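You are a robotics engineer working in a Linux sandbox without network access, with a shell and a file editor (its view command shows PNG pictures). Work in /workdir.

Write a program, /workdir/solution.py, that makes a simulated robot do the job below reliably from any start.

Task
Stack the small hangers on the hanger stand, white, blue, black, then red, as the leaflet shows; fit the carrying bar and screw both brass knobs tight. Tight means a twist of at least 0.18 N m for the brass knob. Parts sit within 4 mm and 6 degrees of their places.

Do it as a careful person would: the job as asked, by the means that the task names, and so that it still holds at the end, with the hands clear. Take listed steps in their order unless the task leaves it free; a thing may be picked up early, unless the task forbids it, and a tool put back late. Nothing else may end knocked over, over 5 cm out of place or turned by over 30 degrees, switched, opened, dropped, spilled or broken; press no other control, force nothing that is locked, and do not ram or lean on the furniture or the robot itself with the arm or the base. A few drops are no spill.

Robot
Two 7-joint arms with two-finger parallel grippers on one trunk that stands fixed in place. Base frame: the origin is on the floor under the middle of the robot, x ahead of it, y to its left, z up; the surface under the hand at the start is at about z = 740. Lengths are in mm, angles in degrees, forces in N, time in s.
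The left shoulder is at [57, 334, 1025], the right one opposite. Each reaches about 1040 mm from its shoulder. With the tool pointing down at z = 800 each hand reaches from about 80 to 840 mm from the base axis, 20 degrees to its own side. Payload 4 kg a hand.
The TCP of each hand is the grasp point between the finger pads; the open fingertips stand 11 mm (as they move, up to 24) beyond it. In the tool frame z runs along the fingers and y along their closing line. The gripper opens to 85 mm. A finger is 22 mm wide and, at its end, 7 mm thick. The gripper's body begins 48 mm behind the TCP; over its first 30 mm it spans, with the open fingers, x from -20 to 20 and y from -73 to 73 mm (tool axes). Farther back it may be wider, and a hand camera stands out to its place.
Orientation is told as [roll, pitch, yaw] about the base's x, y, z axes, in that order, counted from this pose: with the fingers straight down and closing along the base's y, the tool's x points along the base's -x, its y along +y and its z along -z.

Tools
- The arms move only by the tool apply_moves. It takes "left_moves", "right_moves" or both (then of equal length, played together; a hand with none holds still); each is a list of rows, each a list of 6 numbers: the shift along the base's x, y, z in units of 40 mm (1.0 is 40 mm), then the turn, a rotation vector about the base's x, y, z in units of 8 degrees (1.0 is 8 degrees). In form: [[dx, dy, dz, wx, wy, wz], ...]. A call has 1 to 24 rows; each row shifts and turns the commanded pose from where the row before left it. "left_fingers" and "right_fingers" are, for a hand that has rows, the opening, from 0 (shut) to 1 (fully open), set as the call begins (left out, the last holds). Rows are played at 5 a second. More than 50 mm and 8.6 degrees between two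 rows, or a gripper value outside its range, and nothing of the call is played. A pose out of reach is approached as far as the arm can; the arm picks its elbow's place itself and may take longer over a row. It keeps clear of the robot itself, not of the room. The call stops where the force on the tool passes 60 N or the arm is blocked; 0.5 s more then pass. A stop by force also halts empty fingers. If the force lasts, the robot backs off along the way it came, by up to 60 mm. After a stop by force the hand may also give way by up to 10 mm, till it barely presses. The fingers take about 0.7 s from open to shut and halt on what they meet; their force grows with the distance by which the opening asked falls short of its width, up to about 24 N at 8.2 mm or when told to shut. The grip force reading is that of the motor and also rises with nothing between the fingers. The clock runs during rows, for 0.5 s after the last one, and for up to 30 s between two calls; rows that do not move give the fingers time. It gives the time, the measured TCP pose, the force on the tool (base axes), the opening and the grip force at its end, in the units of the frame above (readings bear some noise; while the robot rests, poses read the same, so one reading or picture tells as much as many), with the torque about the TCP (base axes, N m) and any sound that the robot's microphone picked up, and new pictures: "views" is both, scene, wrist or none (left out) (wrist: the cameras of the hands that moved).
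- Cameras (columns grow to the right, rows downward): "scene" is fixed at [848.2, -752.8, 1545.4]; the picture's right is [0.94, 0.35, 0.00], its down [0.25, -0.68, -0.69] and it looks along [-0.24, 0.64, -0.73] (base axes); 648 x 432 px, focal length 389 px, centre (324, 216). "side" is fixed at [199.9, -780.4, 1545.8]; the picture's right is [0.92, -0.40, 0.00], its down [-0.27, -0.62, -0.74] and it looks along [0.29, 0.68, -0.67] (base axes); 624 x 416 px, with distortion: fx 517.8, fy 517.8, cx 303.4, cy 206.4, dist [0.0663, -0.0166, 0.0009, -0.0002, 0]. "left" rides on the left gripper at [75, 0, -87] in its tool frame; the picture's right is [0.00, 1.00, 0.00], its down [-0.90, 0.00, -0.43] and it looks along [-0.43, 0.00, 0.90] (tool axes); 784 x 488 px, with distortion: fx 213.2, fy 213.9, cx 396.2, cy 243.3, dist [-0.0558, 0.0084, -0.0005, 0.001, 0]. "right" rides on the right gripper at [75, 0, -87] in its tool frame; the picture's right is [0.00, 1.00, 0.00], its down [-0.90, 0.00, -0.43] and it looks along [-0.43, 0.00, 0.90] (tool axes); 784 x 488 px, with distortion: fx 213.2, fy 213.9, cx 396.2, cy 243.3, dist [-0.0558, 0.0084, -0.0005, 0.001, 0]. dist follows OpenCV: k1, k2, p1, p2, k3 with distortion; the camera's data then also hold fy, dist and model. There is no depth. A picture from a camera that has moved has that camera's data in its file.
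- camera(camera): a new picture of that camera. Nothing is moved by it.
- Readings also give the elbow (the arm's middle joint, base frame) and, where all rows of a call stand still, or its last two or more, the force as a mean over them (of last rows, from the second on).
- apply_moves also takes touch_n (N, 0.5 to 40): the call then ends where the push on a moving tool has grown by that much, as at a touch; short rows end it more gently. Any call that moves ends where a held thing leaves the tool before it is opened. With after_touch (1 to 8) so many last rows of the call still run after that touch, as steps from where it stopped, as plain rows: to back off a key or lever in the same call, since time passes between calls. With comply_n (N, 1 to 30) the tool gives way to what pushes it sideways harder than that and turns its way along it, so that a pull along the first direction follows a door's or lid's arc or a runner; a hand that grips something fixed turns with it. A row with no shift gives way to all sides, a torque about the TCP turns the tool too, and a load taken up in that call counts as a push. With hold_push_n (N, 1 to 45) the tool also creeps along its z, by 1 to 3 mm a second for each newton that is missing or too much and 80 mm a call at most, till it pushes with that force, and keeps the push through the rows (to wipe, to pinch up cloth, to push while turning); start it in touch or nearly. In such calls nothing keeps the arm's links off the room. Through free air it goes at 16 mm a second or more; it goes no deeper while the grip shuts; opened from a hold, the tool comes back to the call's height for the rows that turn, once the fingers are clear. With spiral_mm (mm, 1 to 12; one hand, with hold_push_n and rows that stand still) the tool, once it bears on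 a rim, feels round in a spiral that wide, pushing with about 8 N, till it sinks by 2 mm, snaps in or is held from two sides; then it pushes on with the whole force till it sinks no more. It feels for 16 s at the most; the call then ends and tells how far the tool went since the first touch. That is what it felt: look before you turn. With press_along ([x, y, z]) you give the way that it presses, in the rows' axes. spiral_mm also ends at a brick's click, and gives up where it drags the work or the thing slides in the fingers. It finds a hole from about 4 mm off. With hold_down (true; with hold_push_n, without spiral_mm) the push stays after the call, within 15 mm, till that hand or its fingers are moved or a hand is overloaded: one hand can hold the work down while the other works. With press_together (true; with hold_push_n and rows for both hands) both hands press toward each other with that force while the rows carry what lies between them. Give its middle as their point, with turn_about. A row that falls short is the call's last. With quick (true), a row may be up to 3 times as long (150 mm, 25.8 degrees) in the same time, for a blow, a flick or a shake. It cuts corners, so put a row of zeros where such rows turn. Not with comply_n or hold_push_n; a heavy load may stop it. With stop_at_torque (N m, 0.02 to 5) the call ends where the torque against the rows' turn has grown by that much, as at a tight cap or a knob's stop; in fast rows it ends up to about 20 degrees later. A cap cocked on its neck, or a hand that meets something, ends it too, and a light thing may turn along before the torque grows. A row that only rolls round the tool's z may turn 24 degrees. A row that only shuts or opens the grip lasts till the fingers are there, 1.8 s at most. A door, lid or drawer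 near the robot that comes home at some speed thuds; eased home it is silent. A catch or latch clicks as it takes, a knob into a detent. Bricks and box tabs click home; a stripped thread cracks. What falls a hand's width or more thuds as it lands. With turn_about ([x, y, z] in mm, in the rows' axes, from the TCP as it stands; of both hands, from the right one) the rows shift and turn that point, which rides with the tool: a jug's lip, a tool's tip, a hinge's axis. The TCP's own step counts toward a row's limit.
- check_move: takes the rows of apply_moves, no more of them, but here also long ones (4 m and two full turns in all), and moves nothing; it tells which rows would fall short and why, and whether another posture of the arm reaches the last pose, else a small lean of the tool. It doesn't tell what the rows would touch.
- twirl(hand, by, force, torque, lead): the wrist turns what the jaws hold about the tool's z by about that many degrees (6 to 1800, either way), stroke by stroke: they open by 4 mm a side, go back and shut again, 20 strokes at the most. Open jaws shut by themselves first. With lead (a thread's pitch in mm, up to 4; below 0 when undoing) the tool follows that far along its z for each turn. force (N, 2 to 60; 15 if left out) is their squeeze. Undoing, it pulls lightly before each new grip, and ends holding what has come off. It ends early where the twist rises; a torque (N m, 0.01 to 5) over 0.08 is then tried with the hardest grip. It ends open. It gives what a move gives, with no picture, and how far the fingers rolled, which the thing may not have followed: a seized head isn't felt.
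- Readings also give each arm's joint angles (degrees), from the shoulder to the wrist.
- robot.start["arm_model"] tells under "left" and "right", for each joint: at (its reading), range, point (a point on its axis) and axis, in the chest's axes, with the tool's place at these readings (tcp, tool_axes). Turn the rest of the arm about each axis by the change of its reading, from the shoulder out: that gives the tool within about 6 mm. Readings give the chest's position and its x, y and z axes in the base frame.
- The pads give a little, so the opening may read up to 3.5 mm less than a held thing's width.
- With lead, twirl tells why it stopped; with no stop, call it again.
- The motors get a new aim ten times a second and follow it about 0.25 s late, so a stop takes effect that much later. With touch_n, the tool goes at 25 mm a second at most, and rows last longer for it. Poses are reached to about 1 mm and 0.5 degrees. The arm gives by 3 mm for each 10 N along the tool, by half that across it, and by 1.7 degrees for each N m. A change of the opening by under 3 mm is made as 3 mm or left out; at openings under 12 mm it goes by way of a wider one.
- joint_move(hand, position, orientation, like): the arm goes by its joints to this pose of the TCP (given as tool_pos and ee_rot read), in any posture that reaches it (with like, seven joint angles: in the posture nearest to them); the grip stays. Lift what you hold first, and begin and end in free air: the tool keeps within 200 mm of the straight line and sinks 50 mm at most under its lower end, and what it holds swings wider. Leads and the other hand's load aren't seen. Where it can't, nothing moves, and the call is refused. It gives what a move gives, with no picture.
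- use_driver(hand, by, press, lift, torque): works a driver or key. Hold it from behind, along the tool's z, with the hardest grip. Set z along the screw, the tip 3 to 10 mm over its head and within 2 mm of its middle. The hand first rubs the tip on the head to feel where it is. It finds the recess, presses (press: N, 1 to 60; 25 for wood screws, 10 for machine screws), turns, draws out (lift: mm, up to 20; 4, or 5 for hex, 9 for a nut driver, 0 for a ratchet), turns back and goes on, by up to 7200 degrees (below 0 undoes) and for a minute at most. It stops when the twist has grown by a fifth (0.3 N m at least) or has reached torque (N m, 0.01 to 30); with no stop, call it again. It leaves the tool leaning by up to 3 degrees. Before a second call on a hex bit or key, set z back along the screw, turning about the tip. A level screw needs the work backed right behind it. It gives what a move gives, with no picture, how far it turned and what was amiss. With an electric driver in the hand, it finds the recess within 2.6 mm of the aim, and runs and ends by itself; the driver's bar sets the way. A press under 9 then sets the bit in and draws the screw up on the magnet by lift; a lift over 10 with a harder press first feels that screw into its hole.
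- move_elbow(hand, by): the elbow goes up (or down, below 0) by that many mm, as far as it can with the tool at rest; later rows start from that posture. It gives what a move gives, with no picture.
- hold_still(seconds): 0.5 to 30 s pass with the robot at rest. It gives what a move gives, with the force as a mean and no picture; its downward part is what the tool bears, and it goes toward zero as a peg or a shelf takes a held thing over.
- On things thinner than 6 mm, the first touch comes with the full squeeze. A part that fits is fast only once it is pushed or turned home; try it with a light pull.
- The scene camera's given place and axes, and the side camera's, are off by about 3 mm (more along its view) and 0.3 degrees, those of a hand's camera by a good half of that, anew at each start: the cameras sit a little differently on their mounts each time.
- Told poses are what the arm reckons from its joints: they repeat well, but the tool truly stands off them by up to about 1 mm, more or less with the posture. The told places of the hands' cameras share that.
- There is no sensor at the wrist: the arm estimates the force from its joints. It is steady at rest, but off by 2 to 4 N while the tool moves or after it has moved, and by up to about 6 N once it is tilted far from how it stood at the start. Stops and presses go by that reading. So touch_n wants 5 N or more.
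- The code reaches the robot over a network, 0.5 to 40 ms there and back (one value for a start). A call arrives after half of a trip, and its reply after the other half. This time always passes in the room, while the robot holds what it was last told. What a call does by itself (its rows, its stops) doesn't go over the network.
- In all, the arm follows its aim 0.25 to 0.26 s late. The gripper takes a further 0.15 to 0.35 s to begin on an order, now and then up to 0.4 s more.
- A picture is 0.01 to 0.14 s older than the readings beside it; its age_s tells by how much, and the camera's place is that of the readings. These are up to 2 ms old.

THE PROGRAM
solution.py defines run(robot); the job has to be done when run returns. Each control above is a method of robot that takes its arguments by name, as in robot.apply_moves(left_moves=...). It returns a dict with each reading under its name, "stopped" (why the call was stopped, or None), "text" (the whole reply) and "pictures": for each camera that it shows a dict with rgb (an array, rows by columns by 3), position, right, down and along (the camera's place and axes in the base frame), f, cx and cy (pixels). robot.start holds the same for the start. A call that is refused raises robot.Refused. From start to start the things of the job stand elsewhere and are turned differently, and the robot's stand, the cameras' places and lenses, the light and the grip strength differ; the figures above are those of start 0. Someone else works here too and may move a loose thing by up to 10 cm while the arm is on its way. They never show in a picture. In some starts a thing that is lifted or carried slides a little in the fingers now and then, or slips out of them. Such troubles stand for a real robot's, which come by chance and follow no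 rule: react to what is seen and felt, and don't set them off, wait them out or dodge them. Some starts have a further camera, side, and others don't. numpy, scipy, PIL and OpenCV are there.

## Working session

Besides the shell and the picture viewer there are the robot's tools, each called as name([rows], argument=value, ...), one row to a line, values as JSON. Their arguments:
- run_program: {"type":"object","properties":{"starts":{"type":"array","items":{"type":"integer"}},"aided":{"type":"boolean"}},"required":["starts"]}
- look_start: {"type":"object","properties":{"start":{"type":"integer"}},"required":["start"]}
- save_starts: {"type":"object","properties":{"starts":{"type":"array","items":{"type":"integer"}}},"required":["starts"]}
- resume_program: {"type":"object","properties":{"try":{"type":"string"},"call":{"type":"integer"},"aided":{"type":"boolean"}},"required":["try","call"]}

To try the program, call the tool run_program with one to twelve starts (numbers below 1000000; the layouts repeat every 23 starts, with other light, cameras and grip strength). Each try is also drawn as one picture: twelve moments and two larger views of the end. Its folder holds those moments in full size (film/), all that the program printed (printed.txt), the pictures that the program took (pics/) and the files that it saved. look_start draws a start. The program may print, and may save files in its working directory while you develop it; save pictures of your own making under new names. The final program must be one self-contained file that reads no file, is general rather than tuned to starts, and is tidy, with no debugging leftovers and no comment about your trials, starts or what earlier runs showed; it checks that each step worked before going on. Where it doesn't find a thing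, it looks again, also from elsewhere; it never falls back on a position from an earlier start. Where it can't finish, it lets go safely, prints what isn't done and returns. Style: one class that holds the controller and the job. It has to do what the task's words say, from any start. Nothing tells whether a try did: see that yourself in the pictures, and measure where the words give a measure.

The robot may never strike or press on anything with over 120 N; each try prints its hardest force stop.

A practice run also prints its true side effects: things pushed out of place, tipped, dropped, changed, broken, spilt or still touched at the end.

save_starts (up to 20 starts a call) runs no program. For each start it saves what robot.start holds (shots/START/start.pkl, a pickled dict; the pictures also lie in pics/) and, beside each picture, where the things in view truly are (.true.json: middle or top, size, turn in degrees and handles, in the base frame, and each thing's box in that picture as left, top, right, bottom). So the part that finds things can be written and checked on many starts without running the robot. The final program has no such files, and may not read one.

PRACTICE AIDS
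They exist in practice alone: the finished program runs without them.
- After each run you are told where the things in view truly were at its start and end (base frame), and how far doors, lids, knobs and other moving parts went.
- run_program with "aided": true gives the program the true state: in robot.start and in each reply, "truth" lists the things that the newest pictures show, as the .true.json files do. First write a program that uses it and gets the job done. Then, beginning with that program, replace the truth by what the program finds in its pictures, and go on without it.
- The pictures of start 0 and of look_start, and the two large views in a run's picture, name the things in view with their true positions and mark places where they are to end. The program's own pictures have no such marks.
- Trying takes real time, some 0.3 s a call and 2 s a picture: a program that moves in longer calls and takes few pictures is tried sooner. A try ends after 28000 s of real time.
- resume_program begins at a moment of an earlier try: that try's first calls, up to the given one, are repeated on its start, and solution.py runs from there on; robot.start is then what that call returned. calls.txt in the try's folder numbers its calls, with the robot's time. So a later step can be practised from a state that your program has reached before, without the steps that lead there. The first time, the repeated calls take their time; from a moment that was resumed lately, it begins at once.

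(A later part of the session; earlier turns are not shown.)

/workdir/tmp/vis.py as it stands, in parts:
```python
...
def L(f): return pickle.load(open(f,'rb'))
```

run_program(starts=[0,1,2,3,4,5,6,7,8,9,10,11], aided=true)

```text
start 0: the program ran to its end; ended at 9 s after 4 calls; force stops 0; side effects: none; picture: runs/012_start0/film.png
truly, at the start (base frame, mm): hanger stand middle [556.0, 94.0, 800.0], turned -168.0 degrees; small hanger middle [435.0, -263.0, 745.0], turned -65.0 degrees; small hanger middle [751.0, 359.0, 745.0], turned -90.0 degrees; small hanger middle [522.0, 364.0, 745.0], turned -87.0 degrees; small hanger middle [696.0, -328.0, 745.0], turned -97.0 degrees; carrying bar middle [790.0, -24.0, 746.0], turned -90.0 degrees; brass knob middle [362.0, 210.0, 751.0], turned -121.0 degrees; brass knob middle [512.0, -52.0, 751.0], turned 39.0 degrees
truly, at the end (base frame, mm): hanger stand middle [556.0, 94.0, 800.0], turned -168.0 degrees; small hanger middle [435.0, -263.0, 745.0], turned -65.0 degrees; small hanger middle [751.0, 359.0, 745.0], turned -90.0 degrees; small hanger middle [522.0, 364.0, 745.0], turned -87.0 degrees; small hanger middle [696.0, -328.0, 745.0], turned -97.0 degrees; carrying bar middle [790.0, -24.0, 746.0], turned -90.0 degrees; brass knob middle [362.0, 210.0, 751.0], turned -121.0 degrees; brass knob middle [512.0, -52.0, 751.0], turned 39.0 degrees; leaflet middle [958.0, 42.0, 873.0], turned -95.0 degrees
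[-26.9, 26.2, -59.5, 87.5, 22.8, 79.4, 135.8] [-18.9, 21.5, -44.7, 87.8, 15.5, 77.0, 142.9] None
[-13.2, 38.7, -47.9, 74.2, 43.4, 65.0, 131.8] [-8.0, 35.5, -36.2, 74.1, 34.1, 61.5, 137.3] None
grip 19.6 18.9

start 1: the program ran to its end; ended at 8 s after 4 calls; force stops 0; side effects: none; picture: runs/012_start1/film.png
truly, at the start (base frame, mm): hanger stand middle [548.0, -35.0, 800.0], turned 178.0 degrees; small hanger middle [450.0, -203.0, 745.0], turned -178.0 degrees; small hanger middle [748.0, 355.0, 745.0], turned -90.0 degrees; small hanger middle [494.0, 293.0, 745.0], turned -62.0 degrees; small hanger middle [731.0, -282.0, 745.0], turned -89.0 degrees; carrying bar middle [771.0, 51.0, 746.0], turned -91.0 degrees; brass knob middle [544.0, 83.0, 751.0], turned -69.0 degrees; brass knob middle [570.0, -385.0, 751.0], turned 107.0 degrees
truly, at the end (base frame, mm): hanger stand middle [548.0, -35.0, 800.0], turned 178.0 degrees; small hanger middle [450.0, -203.0, 745.0], turned -178.0 degrees; small hanger middle [748.0, 355.0, 745.0], turned -90.0 degrees; small hanger middle [494.0, 293.0, 745.0], turned -62.0 degrees; small hanger middle [731.0, -282.0, 745.0], turned -89.0 degrees; carrying bar middle [771.0, 51.0, 746.0], turned -91.0 degrees; brass knob middle [544.0, 83.0, 751.0], turned -69.0 degrees; brass knob middle [570.0, -385.0, 751.0], turned 107.0 degrees; leaflet middle [960.0, 52.0, 873.0], turned -86.0 degrees
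[-1.4, 17.3, -18.7, 88.2, 5.9, 75.6, 152.2] [-20.9, 22.3, -47.8, 87.7, 16.7, 77.3, 141.7] None
[3.3, 31.8, -14.9, 74.8, 19.1, 57.2, 147.2] [-9.2, 35.9, -38.6, 74.4, 36.1, 61.9, 136.2] None
grip 17.2 16.7

start 2: the program ran to its end; ended at 8 s after 4 calls; force stops 0; side effects: none; picture: runs/012_start2/film.png
truly, at the start (base frame, mm): hanger stand middle [638.0, 40.0, 800.0], turned -90.0 degrees; small hanger middle [411.0, -214.0, 745.0], turned 164.0 degrees; small hanger middle [734.0, 366.0, 745.0], turned -85.0 degrees; small hanger middle [426.0, 366.0, 745.0], turned -177.0 degrees; small hanger middle [771.0, -375.0, 745.0], turned -119.0 degrees; carrying bar middle [755.0, 61.0, 746.0], turned -89.0 degrees; brass knob middle [694.0, -161.0, 751.0], turned 6.0 degrees; brass knob middle [526.0, -23.0, 751.0], turned -2.0 degrees
truly, at the end (base frame, mm): hanger stand middle [638.0, 40.0, 800.0], turned -90.0 degrees; small hanger middle [411.0, -214.0, 745.0], turned 164.0 degrees; small hanger middle [734.0, 366.0, 745.0], turned -85.0 degrees; small hanger middle [426.0, 366.0, 745.0], turned -177.0 degrees; small hanger middle [771.0, -375.0, 745.0], turned -119.0 degrees; carrying bar middle [755.0, 61.0, 746.0], turned -89.0 degrees; brass knob middle [694.0, -161.0, 751.0], turned 6.0 degrees; brass knob middle [526.0, -23.0, 751.0], turned -2.0 degrees; leaflet middle [946.0, 167.0, 873.0], turned -90.0 degrees
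[-16.3, 20.5, -40.5, 87.6, 13.6, 76.8, 144.7] [-20.9, 22.2, -47.6, 87.7, 16.5, 77.4, 142.0] None
[-6.3, 34.7, -32.8, 74.2, 31.7, 60.5, 139.0] [-9.1, 36.0, -38.4, 74.0, 35.8, 62.3, 136.3] None
grip 25.3 27.8

start 3: the program ran to its end; ended at 9 s after 4 calls; force stops 0; side effects: none; picture: runs/012_start3/film.png
truly, at the start (base frame, mm): hanger stand middle [599.0, 137.0, 800.0], turned -88.0 degrees; small hanger middle [492.0, -204.0, 745.0], turned -14.0 degrees; small hanger middle [751.0, 466.0, 745.0], turned -91.0 degrees; small hanger middle [479.0, 526.0, 745.0], turned -51.0 degrees; small hanger middle [751.0, -226.0, 745.0], turned -90.0 degrees; carrying bar middle [810.0, 130.0, 746.0], turned -90.0 degrees; brass knob middle [730.0, 170.0, 751.0], turned 106.0 degrees; brass knob middle [446.0, 127.0, 751.0], turned 135.0 degrees
truly, at the end (base frame, mm): hanger stand middle [599.0, 137.0, 800.0], turned -88.0 degrees; small hanger middle [492.0, -204.0, 745.0], turned -14.0 degrees; small hanger middle [751.0, 466.0, 745.0], turned -91.0 degrees; small hanger middle [479.0, 526.0, 745.0], turned -51.0 degrees; small hanger middle [751.0, -226.0, 745.0], turned -90.0 degrees; carrying bar middle [810.0, 130.0, 746.0], turned -90.0 degrees; brass knob middle [730.0, 170.0, 751.0], turned 106.0 degrees; brass knob middle [446.0, 127.0, 751.0], turned 135.0 degrees; leaflet middle [957.0, 153.0, 873.0], turned -88.0 degrees; drying rod middle [680.0, -558.0, 763.0], turned -90.0 degrees; drying rod middle [646.0, -558.0, 763.0], turned -90.0 degrees; drying rod middle [714.0, -558.0, 763.0], turned -90.0 degrees; drying rod middle [612.0, -558.0, 763.0], turned -90.0 degrees; drying rod middle [578.0, -558.0,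 763.0], turned -90.0 degrees; rod rest middle [630.0, -558.0, 752.0], turned -90.0 degrees; drying rod middle [544.0, -558.0, 763.0], turned -90.0 degrees
[-27.2, 26.5, -60.6, 87.4, 23.6, 79.8, 135.1] [-9.9, 18.5, -30.3, 88.1, 9.4, 75.7, 148.8] None
[-13.9, 39.0, -49.1, 74.0, 43.8, 65.4, 131.8] [-2.0, 33.2, -24.5, 74.2, 25.7, 59.1, 142.8] None
grip 20.8 20.3

start 4: the program ran to its end; ended at 8 s after 4 calls; force stops 0; side effects: none; picture: runs/012_start4/film.png
truly, at the start (base frame, mm): hanger stand middle [660.0, 35.0, 800.0], turned -86.0 degrees; small hanger middle [482.0, -353.0, 745.0], turned 100.0 degrees; small hanger middle [759.0, 365.0, 745.0], turned -94.0 degrees; small hanger middle [401.0, 225.0, 745.0], turned 97.0 degrees; small hanger middle [770.0, -294.0, 745.0], turned -94.0 degrees; carrying bar middle [811.0, 44.0, 746.0], turned -96.0 degrees; brass knob middle [454.0, -5.0, 751.0], turned -131.0 degrees; brass knob middle [518.0, -72.0, 751.0], turned -113.0 degrees
truly, at the end (base frame, mm): hanger stand middle [660.0, 35.0, 800.0], turned -86.0 degrees; small hanger middle [482.0, -353.0, 745.0], turned 100.0 degrees; small hanger middle [759.0, 365.0, 745.0], turned -94.0 degrees; small hanger middle [401.0, 225.0, 745.0], turned 97.0 degrees; small hanger middle [770.0, -294.0, 745.0], turned -94.0 degrees; carrying bar middle [811.0, 44.0, 746.0], turned -96.0 degrees; brass knob middle [454.0, -5.0, 751.0], turned -131.0 degrees; brass knob middle [518.0, -72.0, 751.0], turned -113.0 degrees; leaflet middle [965.0, 104.0, 873.0], turned -91.0 degrees
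[-18.0, 21.1, -42.9, 87.7, 14.4, 76.9, 144.0] [-7.0, 18.0, -26.1, 88.0, 7.9, 75.9, 150.4] None
[-7.2, 35.0, -34.7, 74.2, 33.3, 61.1, 138.0] [0.0, 32.5, -20.9, 74.6, 23.3, 58.1, 144.2] None
grip 25.6 24.4

start 5: the program ran to its end; ended at 8 s after 4 calls; force stops 0; side effects: none; picture: runs/012_start5/film.png
truly, at the start (base frame, mm): hanger stand middle [625.0, -41.0, 800.0], turned -92.0 degrees; small hanger middle [446.0, -352.0, 745.0], turned 161.0 degrees; small hanger middle [762.0, 360.0, 745.0], turned 108.0 degrees; small hanger middle [352.0, 187.0, 745.0], turned 94.0 degrees; small hanger middle [723.0, -422.0, 745.0], turned -102.0 degrees; carrying bar middle [743.0, -7.0, 746.0], turned -101.0 degrees; brass knob middle [516.0, 94.0, 751.0], turned 102.0 degrees; brass knob middle [425.0, -39.0, 751.0], turned -154.0 degrees
truly, at the end (base frame, mm): hanger stand middle [625.0, -41.0, 800.0], turned -92.0 degrees; small hanger middle [446.0, -352.0, 745.0], turned 161.0 degrees; small hanger middle [762.0, 360.0, 745.0], turned 108.0 degrees; small hanger middle [352.0, 187.0, 745.0], turned 94.0 degrees; small hanger middle [723.0, -422.0, 745.0], turned -102.0 degrees; carrying bar middle [743.0, -7.0, 746.0], turned -101.0 degrees; brass knob middle [516.0, 94.0, 751.0], turned 102.0 degrees; brass knob middle [425.0, -39.0, 751.0], turned -154.0 degrees; leaflet middle [947.0, -45.0, 873.0], turned -91.0 degrees
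[-17.0, 20.7, -41.5, 87.8, 14.0, 76.7, 144.3] [-26.3, 25.3, -57.7, 87.7, 21.7, 78.7, 137.0] None
[-6.6, 34.8, -33.5, 74.1, 32.4, 61.0, 138.4] [-12.9, 38.3, -46.6, 74.0, 41.9, 64.5, 132.9] None
grip 34.0 34.3

start 6: the program ran to its end; ended at 9 s after 4 calls; force stops 0; side effects: none; picture: runs/012_start6/film.png
truly, at the start (base frame, mm): hanger stand middle [672.0, 113.0, 800.0], turned -87.0 degrees; small hanger middle [545.0, -298.0, 745.0], turned 90.0 degrees; small hanger middle [788.0, 454.0, 745.0], turned -40.0 degrees; small hanger middle [455.0, 415.0, 745.0], turned 80.0 degrees; small hanger middle [748.0, -241.0, 745.0], turned -84.0 degrees; carrying bar middle [818.0, 69.0, 746.0], turned -91.0 degrees; brass knob middle [423.0, -30.0, 751.0], turned 143.0 degrees; brass knob middle [406.0, -126.0, 751.0], turned -50.0 degrees
truly, at the end (base frame, mm): hanger stand middle [672.0, 113.0, 800.0], turned -87.0 degrees; small hanger middle [545.0, -298.0, 745.0], turned 90.0 degrees; small hanger middle [788.0, 454.0, 745.0], turned -40.0 degrees; small hanger middle [455.0, 415.0, 745.0], turned 80.0 degrees; small hanger middle [748.0, -241.0, 745.0], turned -84.0 degrees; carrying bar middle [818.0, 69.0, 746.0], turned -91.0 degrees; brass knob middle [423.0, -30.0, 751.0], turned 143.0 degrees; brass knob middle [406.0, -126.0, 751.0], turned -50.0 degrees; leaflet middle [960.0, 44.0, 873.0], turned -90.0 degrees; drying rod middle [680.0, -608.0, 763.0], turned -90.0 degrees; drying rod middle [646.0, -608.0, 763.0], turned -90.0 degrees; drying rod middle [714.0, -608.0, 763.0], turned -90.0 degrees; drying rod middle [612.0, -608.0, 763.0], turned -90.0 degrees
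[-6.9, 18.2, -26.1, 87.9, 8.1, 76.0, 149.9] [-7.0, 18.1, -26.2, 87.9, 8.0, 76.1, 150.2] None
[-0.3, 32.5, -21.1, 74.5, 23.2, 58.3, 144.4] [-0.3, 32.5, -21.1, 74.6, 23.2, 58.2, 144.5] None
grip 22.7 24.6

start 7: the program ran to its end; ended at 9 s after 4 calls; force stops 0; side effects: none; picture: runs/012_start7/film.png
truly, at the start (base frame, mm): hanger stand middle [682.0, 34.0, 800.0], turned -89.0 degrees; small hanger middle [473.0, -390.0, 745.0], turned -159.0 degrees; small hanger middle [798.0, 355.0, 745.0], turned -90.0 degrees; small hanger middle [456.0, 400.0, 745.0], turned 9.0 degrees; small hanger middle [791.0, -276.0, 745.0], turned -95.0 degrees; carrying bar middle [865.0, 27.0, 746.0], turned -89.0 degrees; brass knob middle [527.0, 159.0, 751.0], turned 78.0 degrees; brass knob middle [817.0, 6.0, 751.0], turned -106.0 degrees
truly, at the end (base frame, mm): hanger stand middle [682.0, 34.0, 800.0], turned -89.0 degrees; small hanger middle [473.0, -390.0, 745.0], turned -159.0 degrees; small hanger middle [798.0, 355.0, 745.0], turned -90.0 degrees; small hanger middle [456.0, 400.0, 745.0], turned 9.0 degrees; small hanger middle [791.0, -276.0, 745.0], turned -95.0 degrees; carrying bar middle [865.0, 27.0, 746.0], turned -89.0 degrees; brass knob middle [527.0, 159.0, 751.0], turned 78.0 degrees; brass knob middle [817.0, 6.0, 751.0], turned -106.0 degrees; leaflet middle [1008.0, 137.0, 873.0], turned -89.0 degrees
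[-32.2, 33.0, -74.0, 87.6, 31.9, 83.3, 127.0] [-17.0, 20.8, -41.7, 87.7, 14.2, 76.9, 144.0] None
[-18.1, 43.7, -61.4, 73.8, 53.6, 70.9, 126.4] [-6.9, 34.8, -33.8, 74.4, 32.4, 60.6, 138.4] None
grip 16.5 15.8

start 8: the program ran to its end; ended at 8 s after 4 calls; force stops 0; side effects: none; picture: runs/012_start8/film.png
truly, at the start (base frame, mm): hanger stand middle [580.0, 111.0, 800.0], turned 4.0 degrees; small hanger middle [538.0, -168.0, 745.0], turned 80.0 degrees; small hanger middle [764.0, 448.0, 745.0], turned -92.0 degrees; small hanger middle [503.0, 439.0, 745.0], turned -102.0 degrees; small hanger middle [750.0, -237.0, 745.0], turned -82.0 degrees; carrying bar middle [816.0, 78.0, 746.0], turned -97.0 degrees; brass knob middle [449.0, 246.0, 751.0], turned 171.0 degrees; brass knob middle [698.0, -43.0, 751.0], turned 74.0 degrees
truly, at the end (base frame, mm): hanger stand middle [580.0, 111.0, 800.0], turned 4.0 degrees; small hanger middle [538.0, -168.0, 745.0], turned 80.0 degrees; small hanger middle [764.0, 448.0, 745.0], turned -92.0 degrees; small hanger middle [503.0, 439.0, 745.0], turned -102.0 degrees; small hanger middle [750.0, -237.0, 745.0], turned -82.0 degrees; carrying bar middle [816.0, 78.0, 746.0], turned -97.0 degrees; brass knob middle [449.0, 246.0, 751.0], turned 171.0 degrees; brass knob middle [698.0, -43.0, 751.0], turned 74.0 degrees; leaflet middle [967.0, 82.0, 873.0], turned -89.0 degrees; drying rod middle [680.0, -608.0, 763.0], turned -90.0 degrees; drying rod middle [646.0, -608.0, 763.0], turned -90.0 degrees; drying rod middle [714.0, -608.0, 763.0], turned -90.0 degrees; drying rod middle [612.0, -608.0, 763.0], turned -90.0 degrees
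[141.6, -42.2, 88.3, 90.5, 42.3, 90.8, 116.9] [-2.3, 17.2, -19.9, 88.4, 6.2, 75.3, 151.9] None
[154.7, -50.5, 101.5, 76.8, 66.2, 79.0, 121.2] [2.8, 31.9, -15.8, 74.7, 19.7, 57.4, 146.9] None
grip 26.4 26.6

start 9: the program ran to its end; ended at 9 s after 4 calls; force stops 0; side effects: none; picture: runs/012_start9/film.png
truly, at the start (base frame, mm): hanger stand middle [584.0, 58.0, 800.0], turned -88.0 degrees; small hanger middle [538.0, -279.0, 745.0], turned 72.0 degrees; small hanger middle [804.0, 370.0, 745.0], turned -88.0 degrees; small hanger middle [536.0, 394.0, 745.0], turned 87.0 degrees; small hanger middle [752.0, -237.0, 745.0], turned -90.0 degrees; carrying bar middle [768.0, 72.0, 746.0], turned -76.0 degrees; brass knob middle [468.0, -30.0, 751.0], turned 54.0 degrees; brass knob middle [475.0, 118.0, 751.0], turned -13.0 degrees
truly, at the end (base frame, mm): hanger stand middle [584.0, 58.0, 800.0], turned -88.0 degrees; small hanger middle [538.0, -279.0, 745.0], turned 72.0 degrees; small hanger middle [804.0, 370.0, 745.0], turned -88.0 degrees; small hanger middle [536.0, 394.0, 745.0], turned 87.0 degrees; small hanger middle [752.0, -237.0, 745.0], turned -90.0 degrees; carrying bar middle [768.0, 72.0, 746.0], turned -76.0 degrees; brass knob middle [468.0, -30.0, 751.0], turned 54.0 degrees; brass knob middle [475.0, 118.0, 751.0], turned -13.0 degrees; leaflet middle [953.0, -27.0, 873.0], turned -90.0 degrees; drying rod middle [680.0, -608.0, 763.0], turned -90.0 degrees; drying rod middle [646.0, -608.0, 763.0], turned -90.0 degrees; drying rod middle [714.0, -608.0, 763.0], turned -90.0 degrees; drying rod middle [612.0, -608.0, 763.0], turned -90.0 degrees
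[-26.5, 25.7, -58.5, 87.6, 22.3, 79.1, 136.2] [-25.5, 25.0, -56.7, 87.5, 21.3, 78.8, 137.0] None
[-13.0, 38.4, -47.2, 74.2, 42.6, 64.7, 132.2] [-12.4, 38.1, -45.9, 73.7, 41.3, 64.7, 133.2] None
grip 26.6 27.4

start 10: the program ran to its end; ended at 8 s after 4 calls; force stops 0; side effects: none; picture: runs/012_start10/film.png
truly, at the start (base frame, mm): hanger stand middle [687.0, -65.0, 800.0], turned -90.0 degrees; small hanger middle [507.0, -323.0, 745.0], turned -84.0 degrees; small hanger middle [759.0, 262.0, 745.0], turned -90.0 degrees; small hanger middle [505.0, 231.0, 745.0], turned 5.0 degrees; small hanger middle [724.0, -390.0, 745.0], turned -98.0 degrees; carrying bar middle [810.0, -51.0, 746.0], turned -94.0 degrees; brass knob middle [379.0, -172.0, 751.0], turned 9.0 degrees; brass knob middle [463.0, 35.0, 751.0], turned -35.0 degrees
truly, at the end (base frame, mm): hanger stand middle [687.0, -65.0, 800.0], turned -90.0 degrees; small hanger middle [507.0, -323.0, 745.0], turned -84.0 degrees; small hanger middle [759.0, 262.0, 745.0], turned -90.0 degrees; small hanger middle [505.0, 231.0, 745.0], turned 5.0 degrees; small hanger middle [724.0, -390.0, 745.0], turned -98.0 degrees; carrying bar middle [810.0, -51.0, 746.0], turned -94.0 degrees; brass knob middle [379.0, -172.0, 751.0], turned 9.0 degrees; brass knob middle [463.0, 35.0, 751.0], turned -35.0 degrees; leaflet middle [962.0, -65.0, 873.0], turned -92.0 degrees
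[-5.7, 17.8, -24.7, 88.1, 7.7, 75.7, 150.0] [-32.4, 33.4, -74.6, 87.2, 32.0, 83.9, 127.0] None
[0.6, 32.3, -19.8, 74.7, 22.6, 57.8, 144.7] [-18.1, 44.0, -61.9, 73.4, 53.8, 71.5, 126.4] None
grip 21.2 21.8

start 11: the program ran to its end; ended at 8 s after 4 calls; force stops 0; side effects: none; picture: runs/012_start11/film.png
truly, at the start (base frame, mm): hanger stand middle [672.0, 7.0, 800.0], turned -88.0 degrees; small hanger middle [463.0, -309.0, 745.0], turned 131.0 degrees; small hanger middle [793.0, 364.0, 745.0], turned -86.0 degrees; small hanger middle [441.0, 412.0, 745.0], turned 51.0 degrees; small hanger middle [736.0, -325.0, 745.0], turned -81.0 degrees; carrying bar middle [789.0, 18.0, 746.0], turned -98.0 degrees; brass knob middle [638.0, 209.0, 751.0], turned -179.0 degrees; brass knob middle [346.0, 75.0, 751.0], turned -38.0 degrees
truly, at the end (base frame, mm): hanger stand middle [672.0, 7.0, 800.0], turned -88.0 degrees; small hanger middle [463.0, -309.0, 745.0], turned 131.0 degrees; small hanger middle [793.0, 364.0, 745.0], turned -86.0 degrees; small hanger middle [441.0, 412.0, 745.0], turned 51.0 degrees; small hanger middle [736.0, -325.0, 745.0], turned -81.0 degrees; carrying bar middle [789.0, 18.0, 746.0], turned -98.0 degrees; brass knob middle [638.0, 209.0, 751.0], turned -179.0 degrees; brass knob middle [346.0, 75.0, 751.0], turned -38.0 degrees; leaflet middle [960.0, -26.0, 873.0], turned -89.0 degrees
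[-31.8, 33.6, -74.3, 87.0, 32.3, 84.2, 126.8] [-23.2, 23.3, -52.0, 87.9, 18.8, 77.6, 139.6] None
[-18.2, 44.0, -61.9, 73.6, 54.1, 71.3, 126.4] [-10.7, 37.0, -42.0, 74.0, 38.6, 63.2, 134.9] None
grip 28.3 27.4
```

```bash
cd /workdir; ls; ls tmp; cat tmp/vis.py; cat tmp/base.py; cat tmp/truth.py; ls runs
```

```text
pics
runs
shots
solution.py
start0
tmp
a.png
b.png
base.py
kin.py
m1.py
m2.py
m3.py
sheet.py
sheet0.png
sheet1.png
sheet2.png
sheet3.png
truth.py
vis.py
import numpy as np, cv2, pickle
def project(p,X):
    X=np.asarray(X,float); d=X-p['position']
    x,y,z=d@p['right'],d@p['down'],d@p['along']
    z=np.where(z<1,np.nan,z); x=x/z;y=y/z
    k1,k2,p1,p2,k3=p.get('dist',[0]*5)
    r2=x*x+y*y; k=1+r2*(k1+r2*(k2+r2*k3))
    xd=x*k+2*p1*x*y+p2*(r2+2*x*x); yd=y*k+p1*(r2+2*y*y)+2*p2*x*y
    return np.stack([p['f']*xd+p['cx'],p.get('fy',p['f'])*yd+p['cy']],-1)
def plane(p,o,u,v,ur,vr,res,grid=10):
    us=np.arange(ur[0],ur[1],res); vs=np.arange(vr[1],vr[0],-res)
    U,V=np.meshgrid(us,vs)
    X=np.array(o)+U[...,None]*np.array(u)+V[...,None]*np.array(v)
    uv=np.nan_to_num(project(p,X),nan=-9).astype('f4')
    im=cv2.remap(p['rgb'][:,:,::-1].copy(),uv[...,0],uv[...,1],cv2.INTER_CUBIC)
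    if grid:
        for a in np.arange(np.ceil(ur[0]/grid)*grid,ur[1],grid):
            for b in np.arange(np.ceil(vr[0]/grid)*grid,vr[1],grid):
                cv2.circle(im,(int(round((a-ur[0])/res)),int(round((vr[1]-b)/res))),1,(0,255,0) if a and b else (255,0,255),-1)
    return im
def frame(yaw):
    a=np.radians(yaw); return [np.cos(a),np.sin(a),0],[-np.sin(a),np.cos(a),0]
def L(f): return pickle.load(open(f,'rb'))
import numpy as np, cv2, pickle
from scipy.spatial.transform import Rotation as Rot
R0=np.diag([-1.,1,-1])
def rot(rpy): return Rot.from_euler('xyz',rpy,degrees=True).as_matrix()@R0
def tz(rpy): return rot(rpy)[:,2]
def fr(yaw):
    a=np.radians(yaw); return np.array([np.cos(a),np.sin(a),0]),np.array([-np.sin(a),np.cos(a),0])
Z=np.array([0,0,1.])
class B:
    def __init__(s,robot):
        s.r=robot; s.last=robot.start; s.n=0; s.cmd={}
        for h in('left','right'): s.sync(h)
    def sync(s,h):
        rpy=np.array(s.last[h+'_ee_rot'],float)
        if h in s.cmd: rpy[2]+=360*np.round((s.cmd[h][1][2]-rpy[2])/360)
        s.cmd[h]=(np.array(s.last[h+'_tool_pos'],float),rpy)
    def show(s,h,tag=''):
        l=s.last
        print(tag,h,'got',l[h+'_tool_pos'],l[h+'_ee_rot'],'F',l[h+'_force'],'T',l[h+'_ft_torque'],'gap',l[h+'_finger_gap'],l[h+'_grip_force'],'q',l[h+'_joint angles'],'t',l['time'])
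        ex=[x for x in l['text'].split('\n') if not x.startswith(('left_','right_','chest','time')) and 'joints allow' not in x]
        if ex: print('    ',ex)
    def go(s,h,p,rpy=None,fing=None,step=40,astep=8,still=0,**k):
        p0,a0=s.cmd[h]; p=np.array(p,float); a1=a0 if rpy is None else np.array(rpy,float)
        n=int(max(1,np.ceil(np.linalg.norm(p-p0)/step),np.ceil(np.linalg.norm(a1-a0)/astep)))
        rows=[]
        for i in range(n):
            w=Rot.from_matrix(rot(a0+(a1-a0)*(i+1)/n)@rot(a0+(a1-a0)*i/n).T).as_rotvec(degrees=True)
            rows.append(list((p-p0)/n/40)+list(w/8))
        rows+=[[0]*6]*still
        s.cmd[h]=(p,a1)
        while rows:
            a={h+'_moves':rows[:24]}; rows=rows[24:]
            if fing is not None: a[h+'_fingers']=fing
            s.last=s.r.apply_moves(**a,**k)
            if s.last['stopped']: 
                print('STOP',s.last['stopped'][:60])
                if 'line' in s.last['stopped'] and np.linalg.norm(p-p0)>0:
                    d=(p-p0)/np.linalg.norm(p-p0); s.cmd[h]=(p0+d*((np.array(s.last[h+'_tool_pos'])-p0)@d),a1)
                else: s.sync(h)
                break
        s.show(h,f'{np.round(p,1)} {np.round(a1,1)}')
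    def by(s,h,d,**k): s.go(h,s.cmd[h][0]+d,**k)
    def grip(s,h,f): s.by(h,[0,0,0],fing=f)
    def wait(s,h,t=.5): s.last=s.r.hold_still(seconds=t); s.show(h,'wait')
    def pic(s,h,name):
        r=s.r.camera(camera=h)
        p=r['pictures'][h]
        for k in ('left','right'):
            if k==h: p['tool']=(s.last[h+'_tool_pos'],s.last[h+'_ee_rot'],s.last[h+'_finger_gap'])
        p['truth']=r.get('truth')
        pickle.dump(p,open(name+'.pkl','wb')); cv2.imwrite(name+'.png',p['rgb'][:,:,::-1])
        return r
    def truth(s,only='',cam='scene'):
        t=s.r.camera(camera=cam)['truth']
        for x in t:
            if only in x['name']: print('   T',x['name'],x['centre'],x['yaw'],x['tilt'],x['foot_top_z'],x['size'],{k:v for k,v in x.items() if k not in('name','centre','yaw','tilt','foot_top_z','size','box')})
        return [x for x in t if only in x['name']]
import json,glob
def truth(s):
    T={}
    for f in glob.glob(f'/workdir/shots/{s}/pics/*.true.json'):
        for t in json.load(open(f))['things']:
            T[(t['name'],tuple(t['centre']))]=t
    return list(T.values())
if __name__=='__main__':
    for s in range(23):
        T=truth(s)
        T.sort(key=lambda t:t['name'])
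        print(s,' | '.join(f"{t['name'].split()[-1][:3]} {t['centre'][0]:.0f},{t['centre'][1]:.0f},{t['yaw']:.0f}" for t in T))
        print('    ',sorted(set((t['name'],tuple(t['size']),tuple(t['foot_top_z']),t['tilt']) for t in T)))
003_start0
004_start0
005_start0
006_start0
007_start0
008_start0
009_start0
010_start0
011_start0
012_start0
012_start1
012_start10
012_start11
012_start2
012_start3
012_start4
012_start5
012_start6
012_start7
012_start8
012_start9
```

View /workdir/start0/pics/000_scene.png

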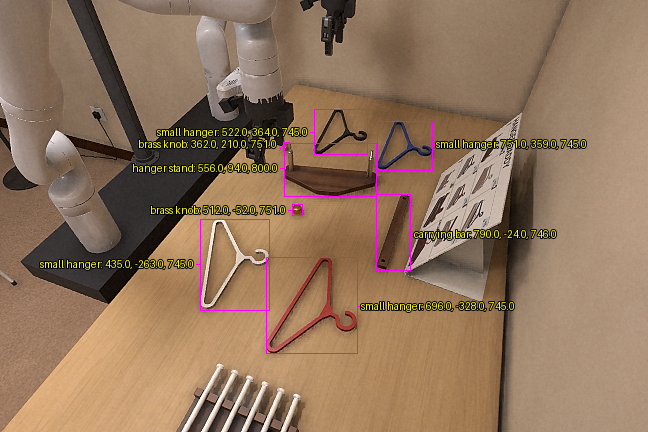

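```bash
cd /workdir; cat solution.py | tail -30; cat tmp/kin.py | head -80; python3 - <<'E'
import sys; sys.path.insert(0,'tmp')
from vis import *
ims=[]
for v in('v1','v2'):
    r=L(f'runs/012_start7/{v}.pkl')
    ims.append(np.hstack([r['pictures'][h]['rgb'] for h in('left','right')]))
cv2.imwrite('tmp/a.png',np.vstack(ims)[:,:,::-1])
E
```

```text
    def by(s,h,d,**k): s.go(h,s.cmd[h][0]+d,**k)
    def grip(s,h,f): s.by(h,[0,0,0],fing=f)
    def wait(s,h,t=.5): s.last=s.r.hold_still(seconds=t); s.show(h,'wait')
    def pic(s,h,name):
        r=s.r.camera(camera=h)
        p=r['pictures'][h]
        for k in ('left','right'):
            if k==h: p['tool']=(s.last[h+'_tool_pos'],s.last[h+'_ee_rot'],s.last[h+'_finger_gap'])
        p['truth']=r.get('truth')
        pickle.dump(p,open(name+'.pkl','wb')); cv2.imwrite(name+'.png',p['rgb'][:,:,::-1])
        return r
    def truth(s,only='',cam='scene'):
        t=s.r.camera(camera=cam)['truth']
        for x in t:
            if only in x['name']: print('   T',x['name'],x['centre'],x['yaw'],x['tilt'],x['foot_top_z'],x['size'],{k:v for k,v in x.items() if k not in('name','centre','yaw','tilt','foot_top_z','size','box')})
        return [x for x in t if only in x['name']]
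def run(robot):
    b=B(robot); b.show=lambda *a:None
    def both(x,z,pitch,name):
        rows={}
        for h,sg in(('left',1),('right',-1)):
            p0,a0=b.cmd[h]; p=np.array([x,240*sg,z]); a1=np.array([0,pitch,10*sg]); n=8
            rows[h+'_moves']=[list((p-p0)/n/40)+list(Rot.from_matrix(rot(a0+(a1-a0)*(i+1)/n)@rot(a0+(a1-a0)*i/n).T).as_rotvec(degrees=True)/8) for i in range(n)]+[[0]*6]*2
            b.cmd[h]=(p,a1)
        r=robot.apply_moves(**rows,views='wrist')
        pickle.dump(r,open(name+'.pkl','wb'))
        print(r['left_joint angles'],r['right_joint angles'],r['stopped'])
    both(470,1040,0,'v1'); both(670,1010,-20,'v2')
    r=robot.apply_moves(left_moves=[[0]*6],right_moves=[[0]*6],left_fingers=0,right_fingers=0)
    r=robot.hold_still(seconds=1); print('grip',r['left_grip_force'],r['right_grip_force'])
import pickle,numpy as np
for s in (0,1,7,12):
    d=pickle.load(open(f'shots/{s}/start.pkl','rb'))
    for h in('left','right'):
        m=d['arm_model'][h]; P=np.array(m['point'])
        print(s,h,d['chest position'],P[1],np.round([np.linalg.norm(P[3]-P[1]),np.linalg.norm(P[5]-P[3]),np.linalg.norm(m['tcp']-P[5])],1),m['range'][3])
```

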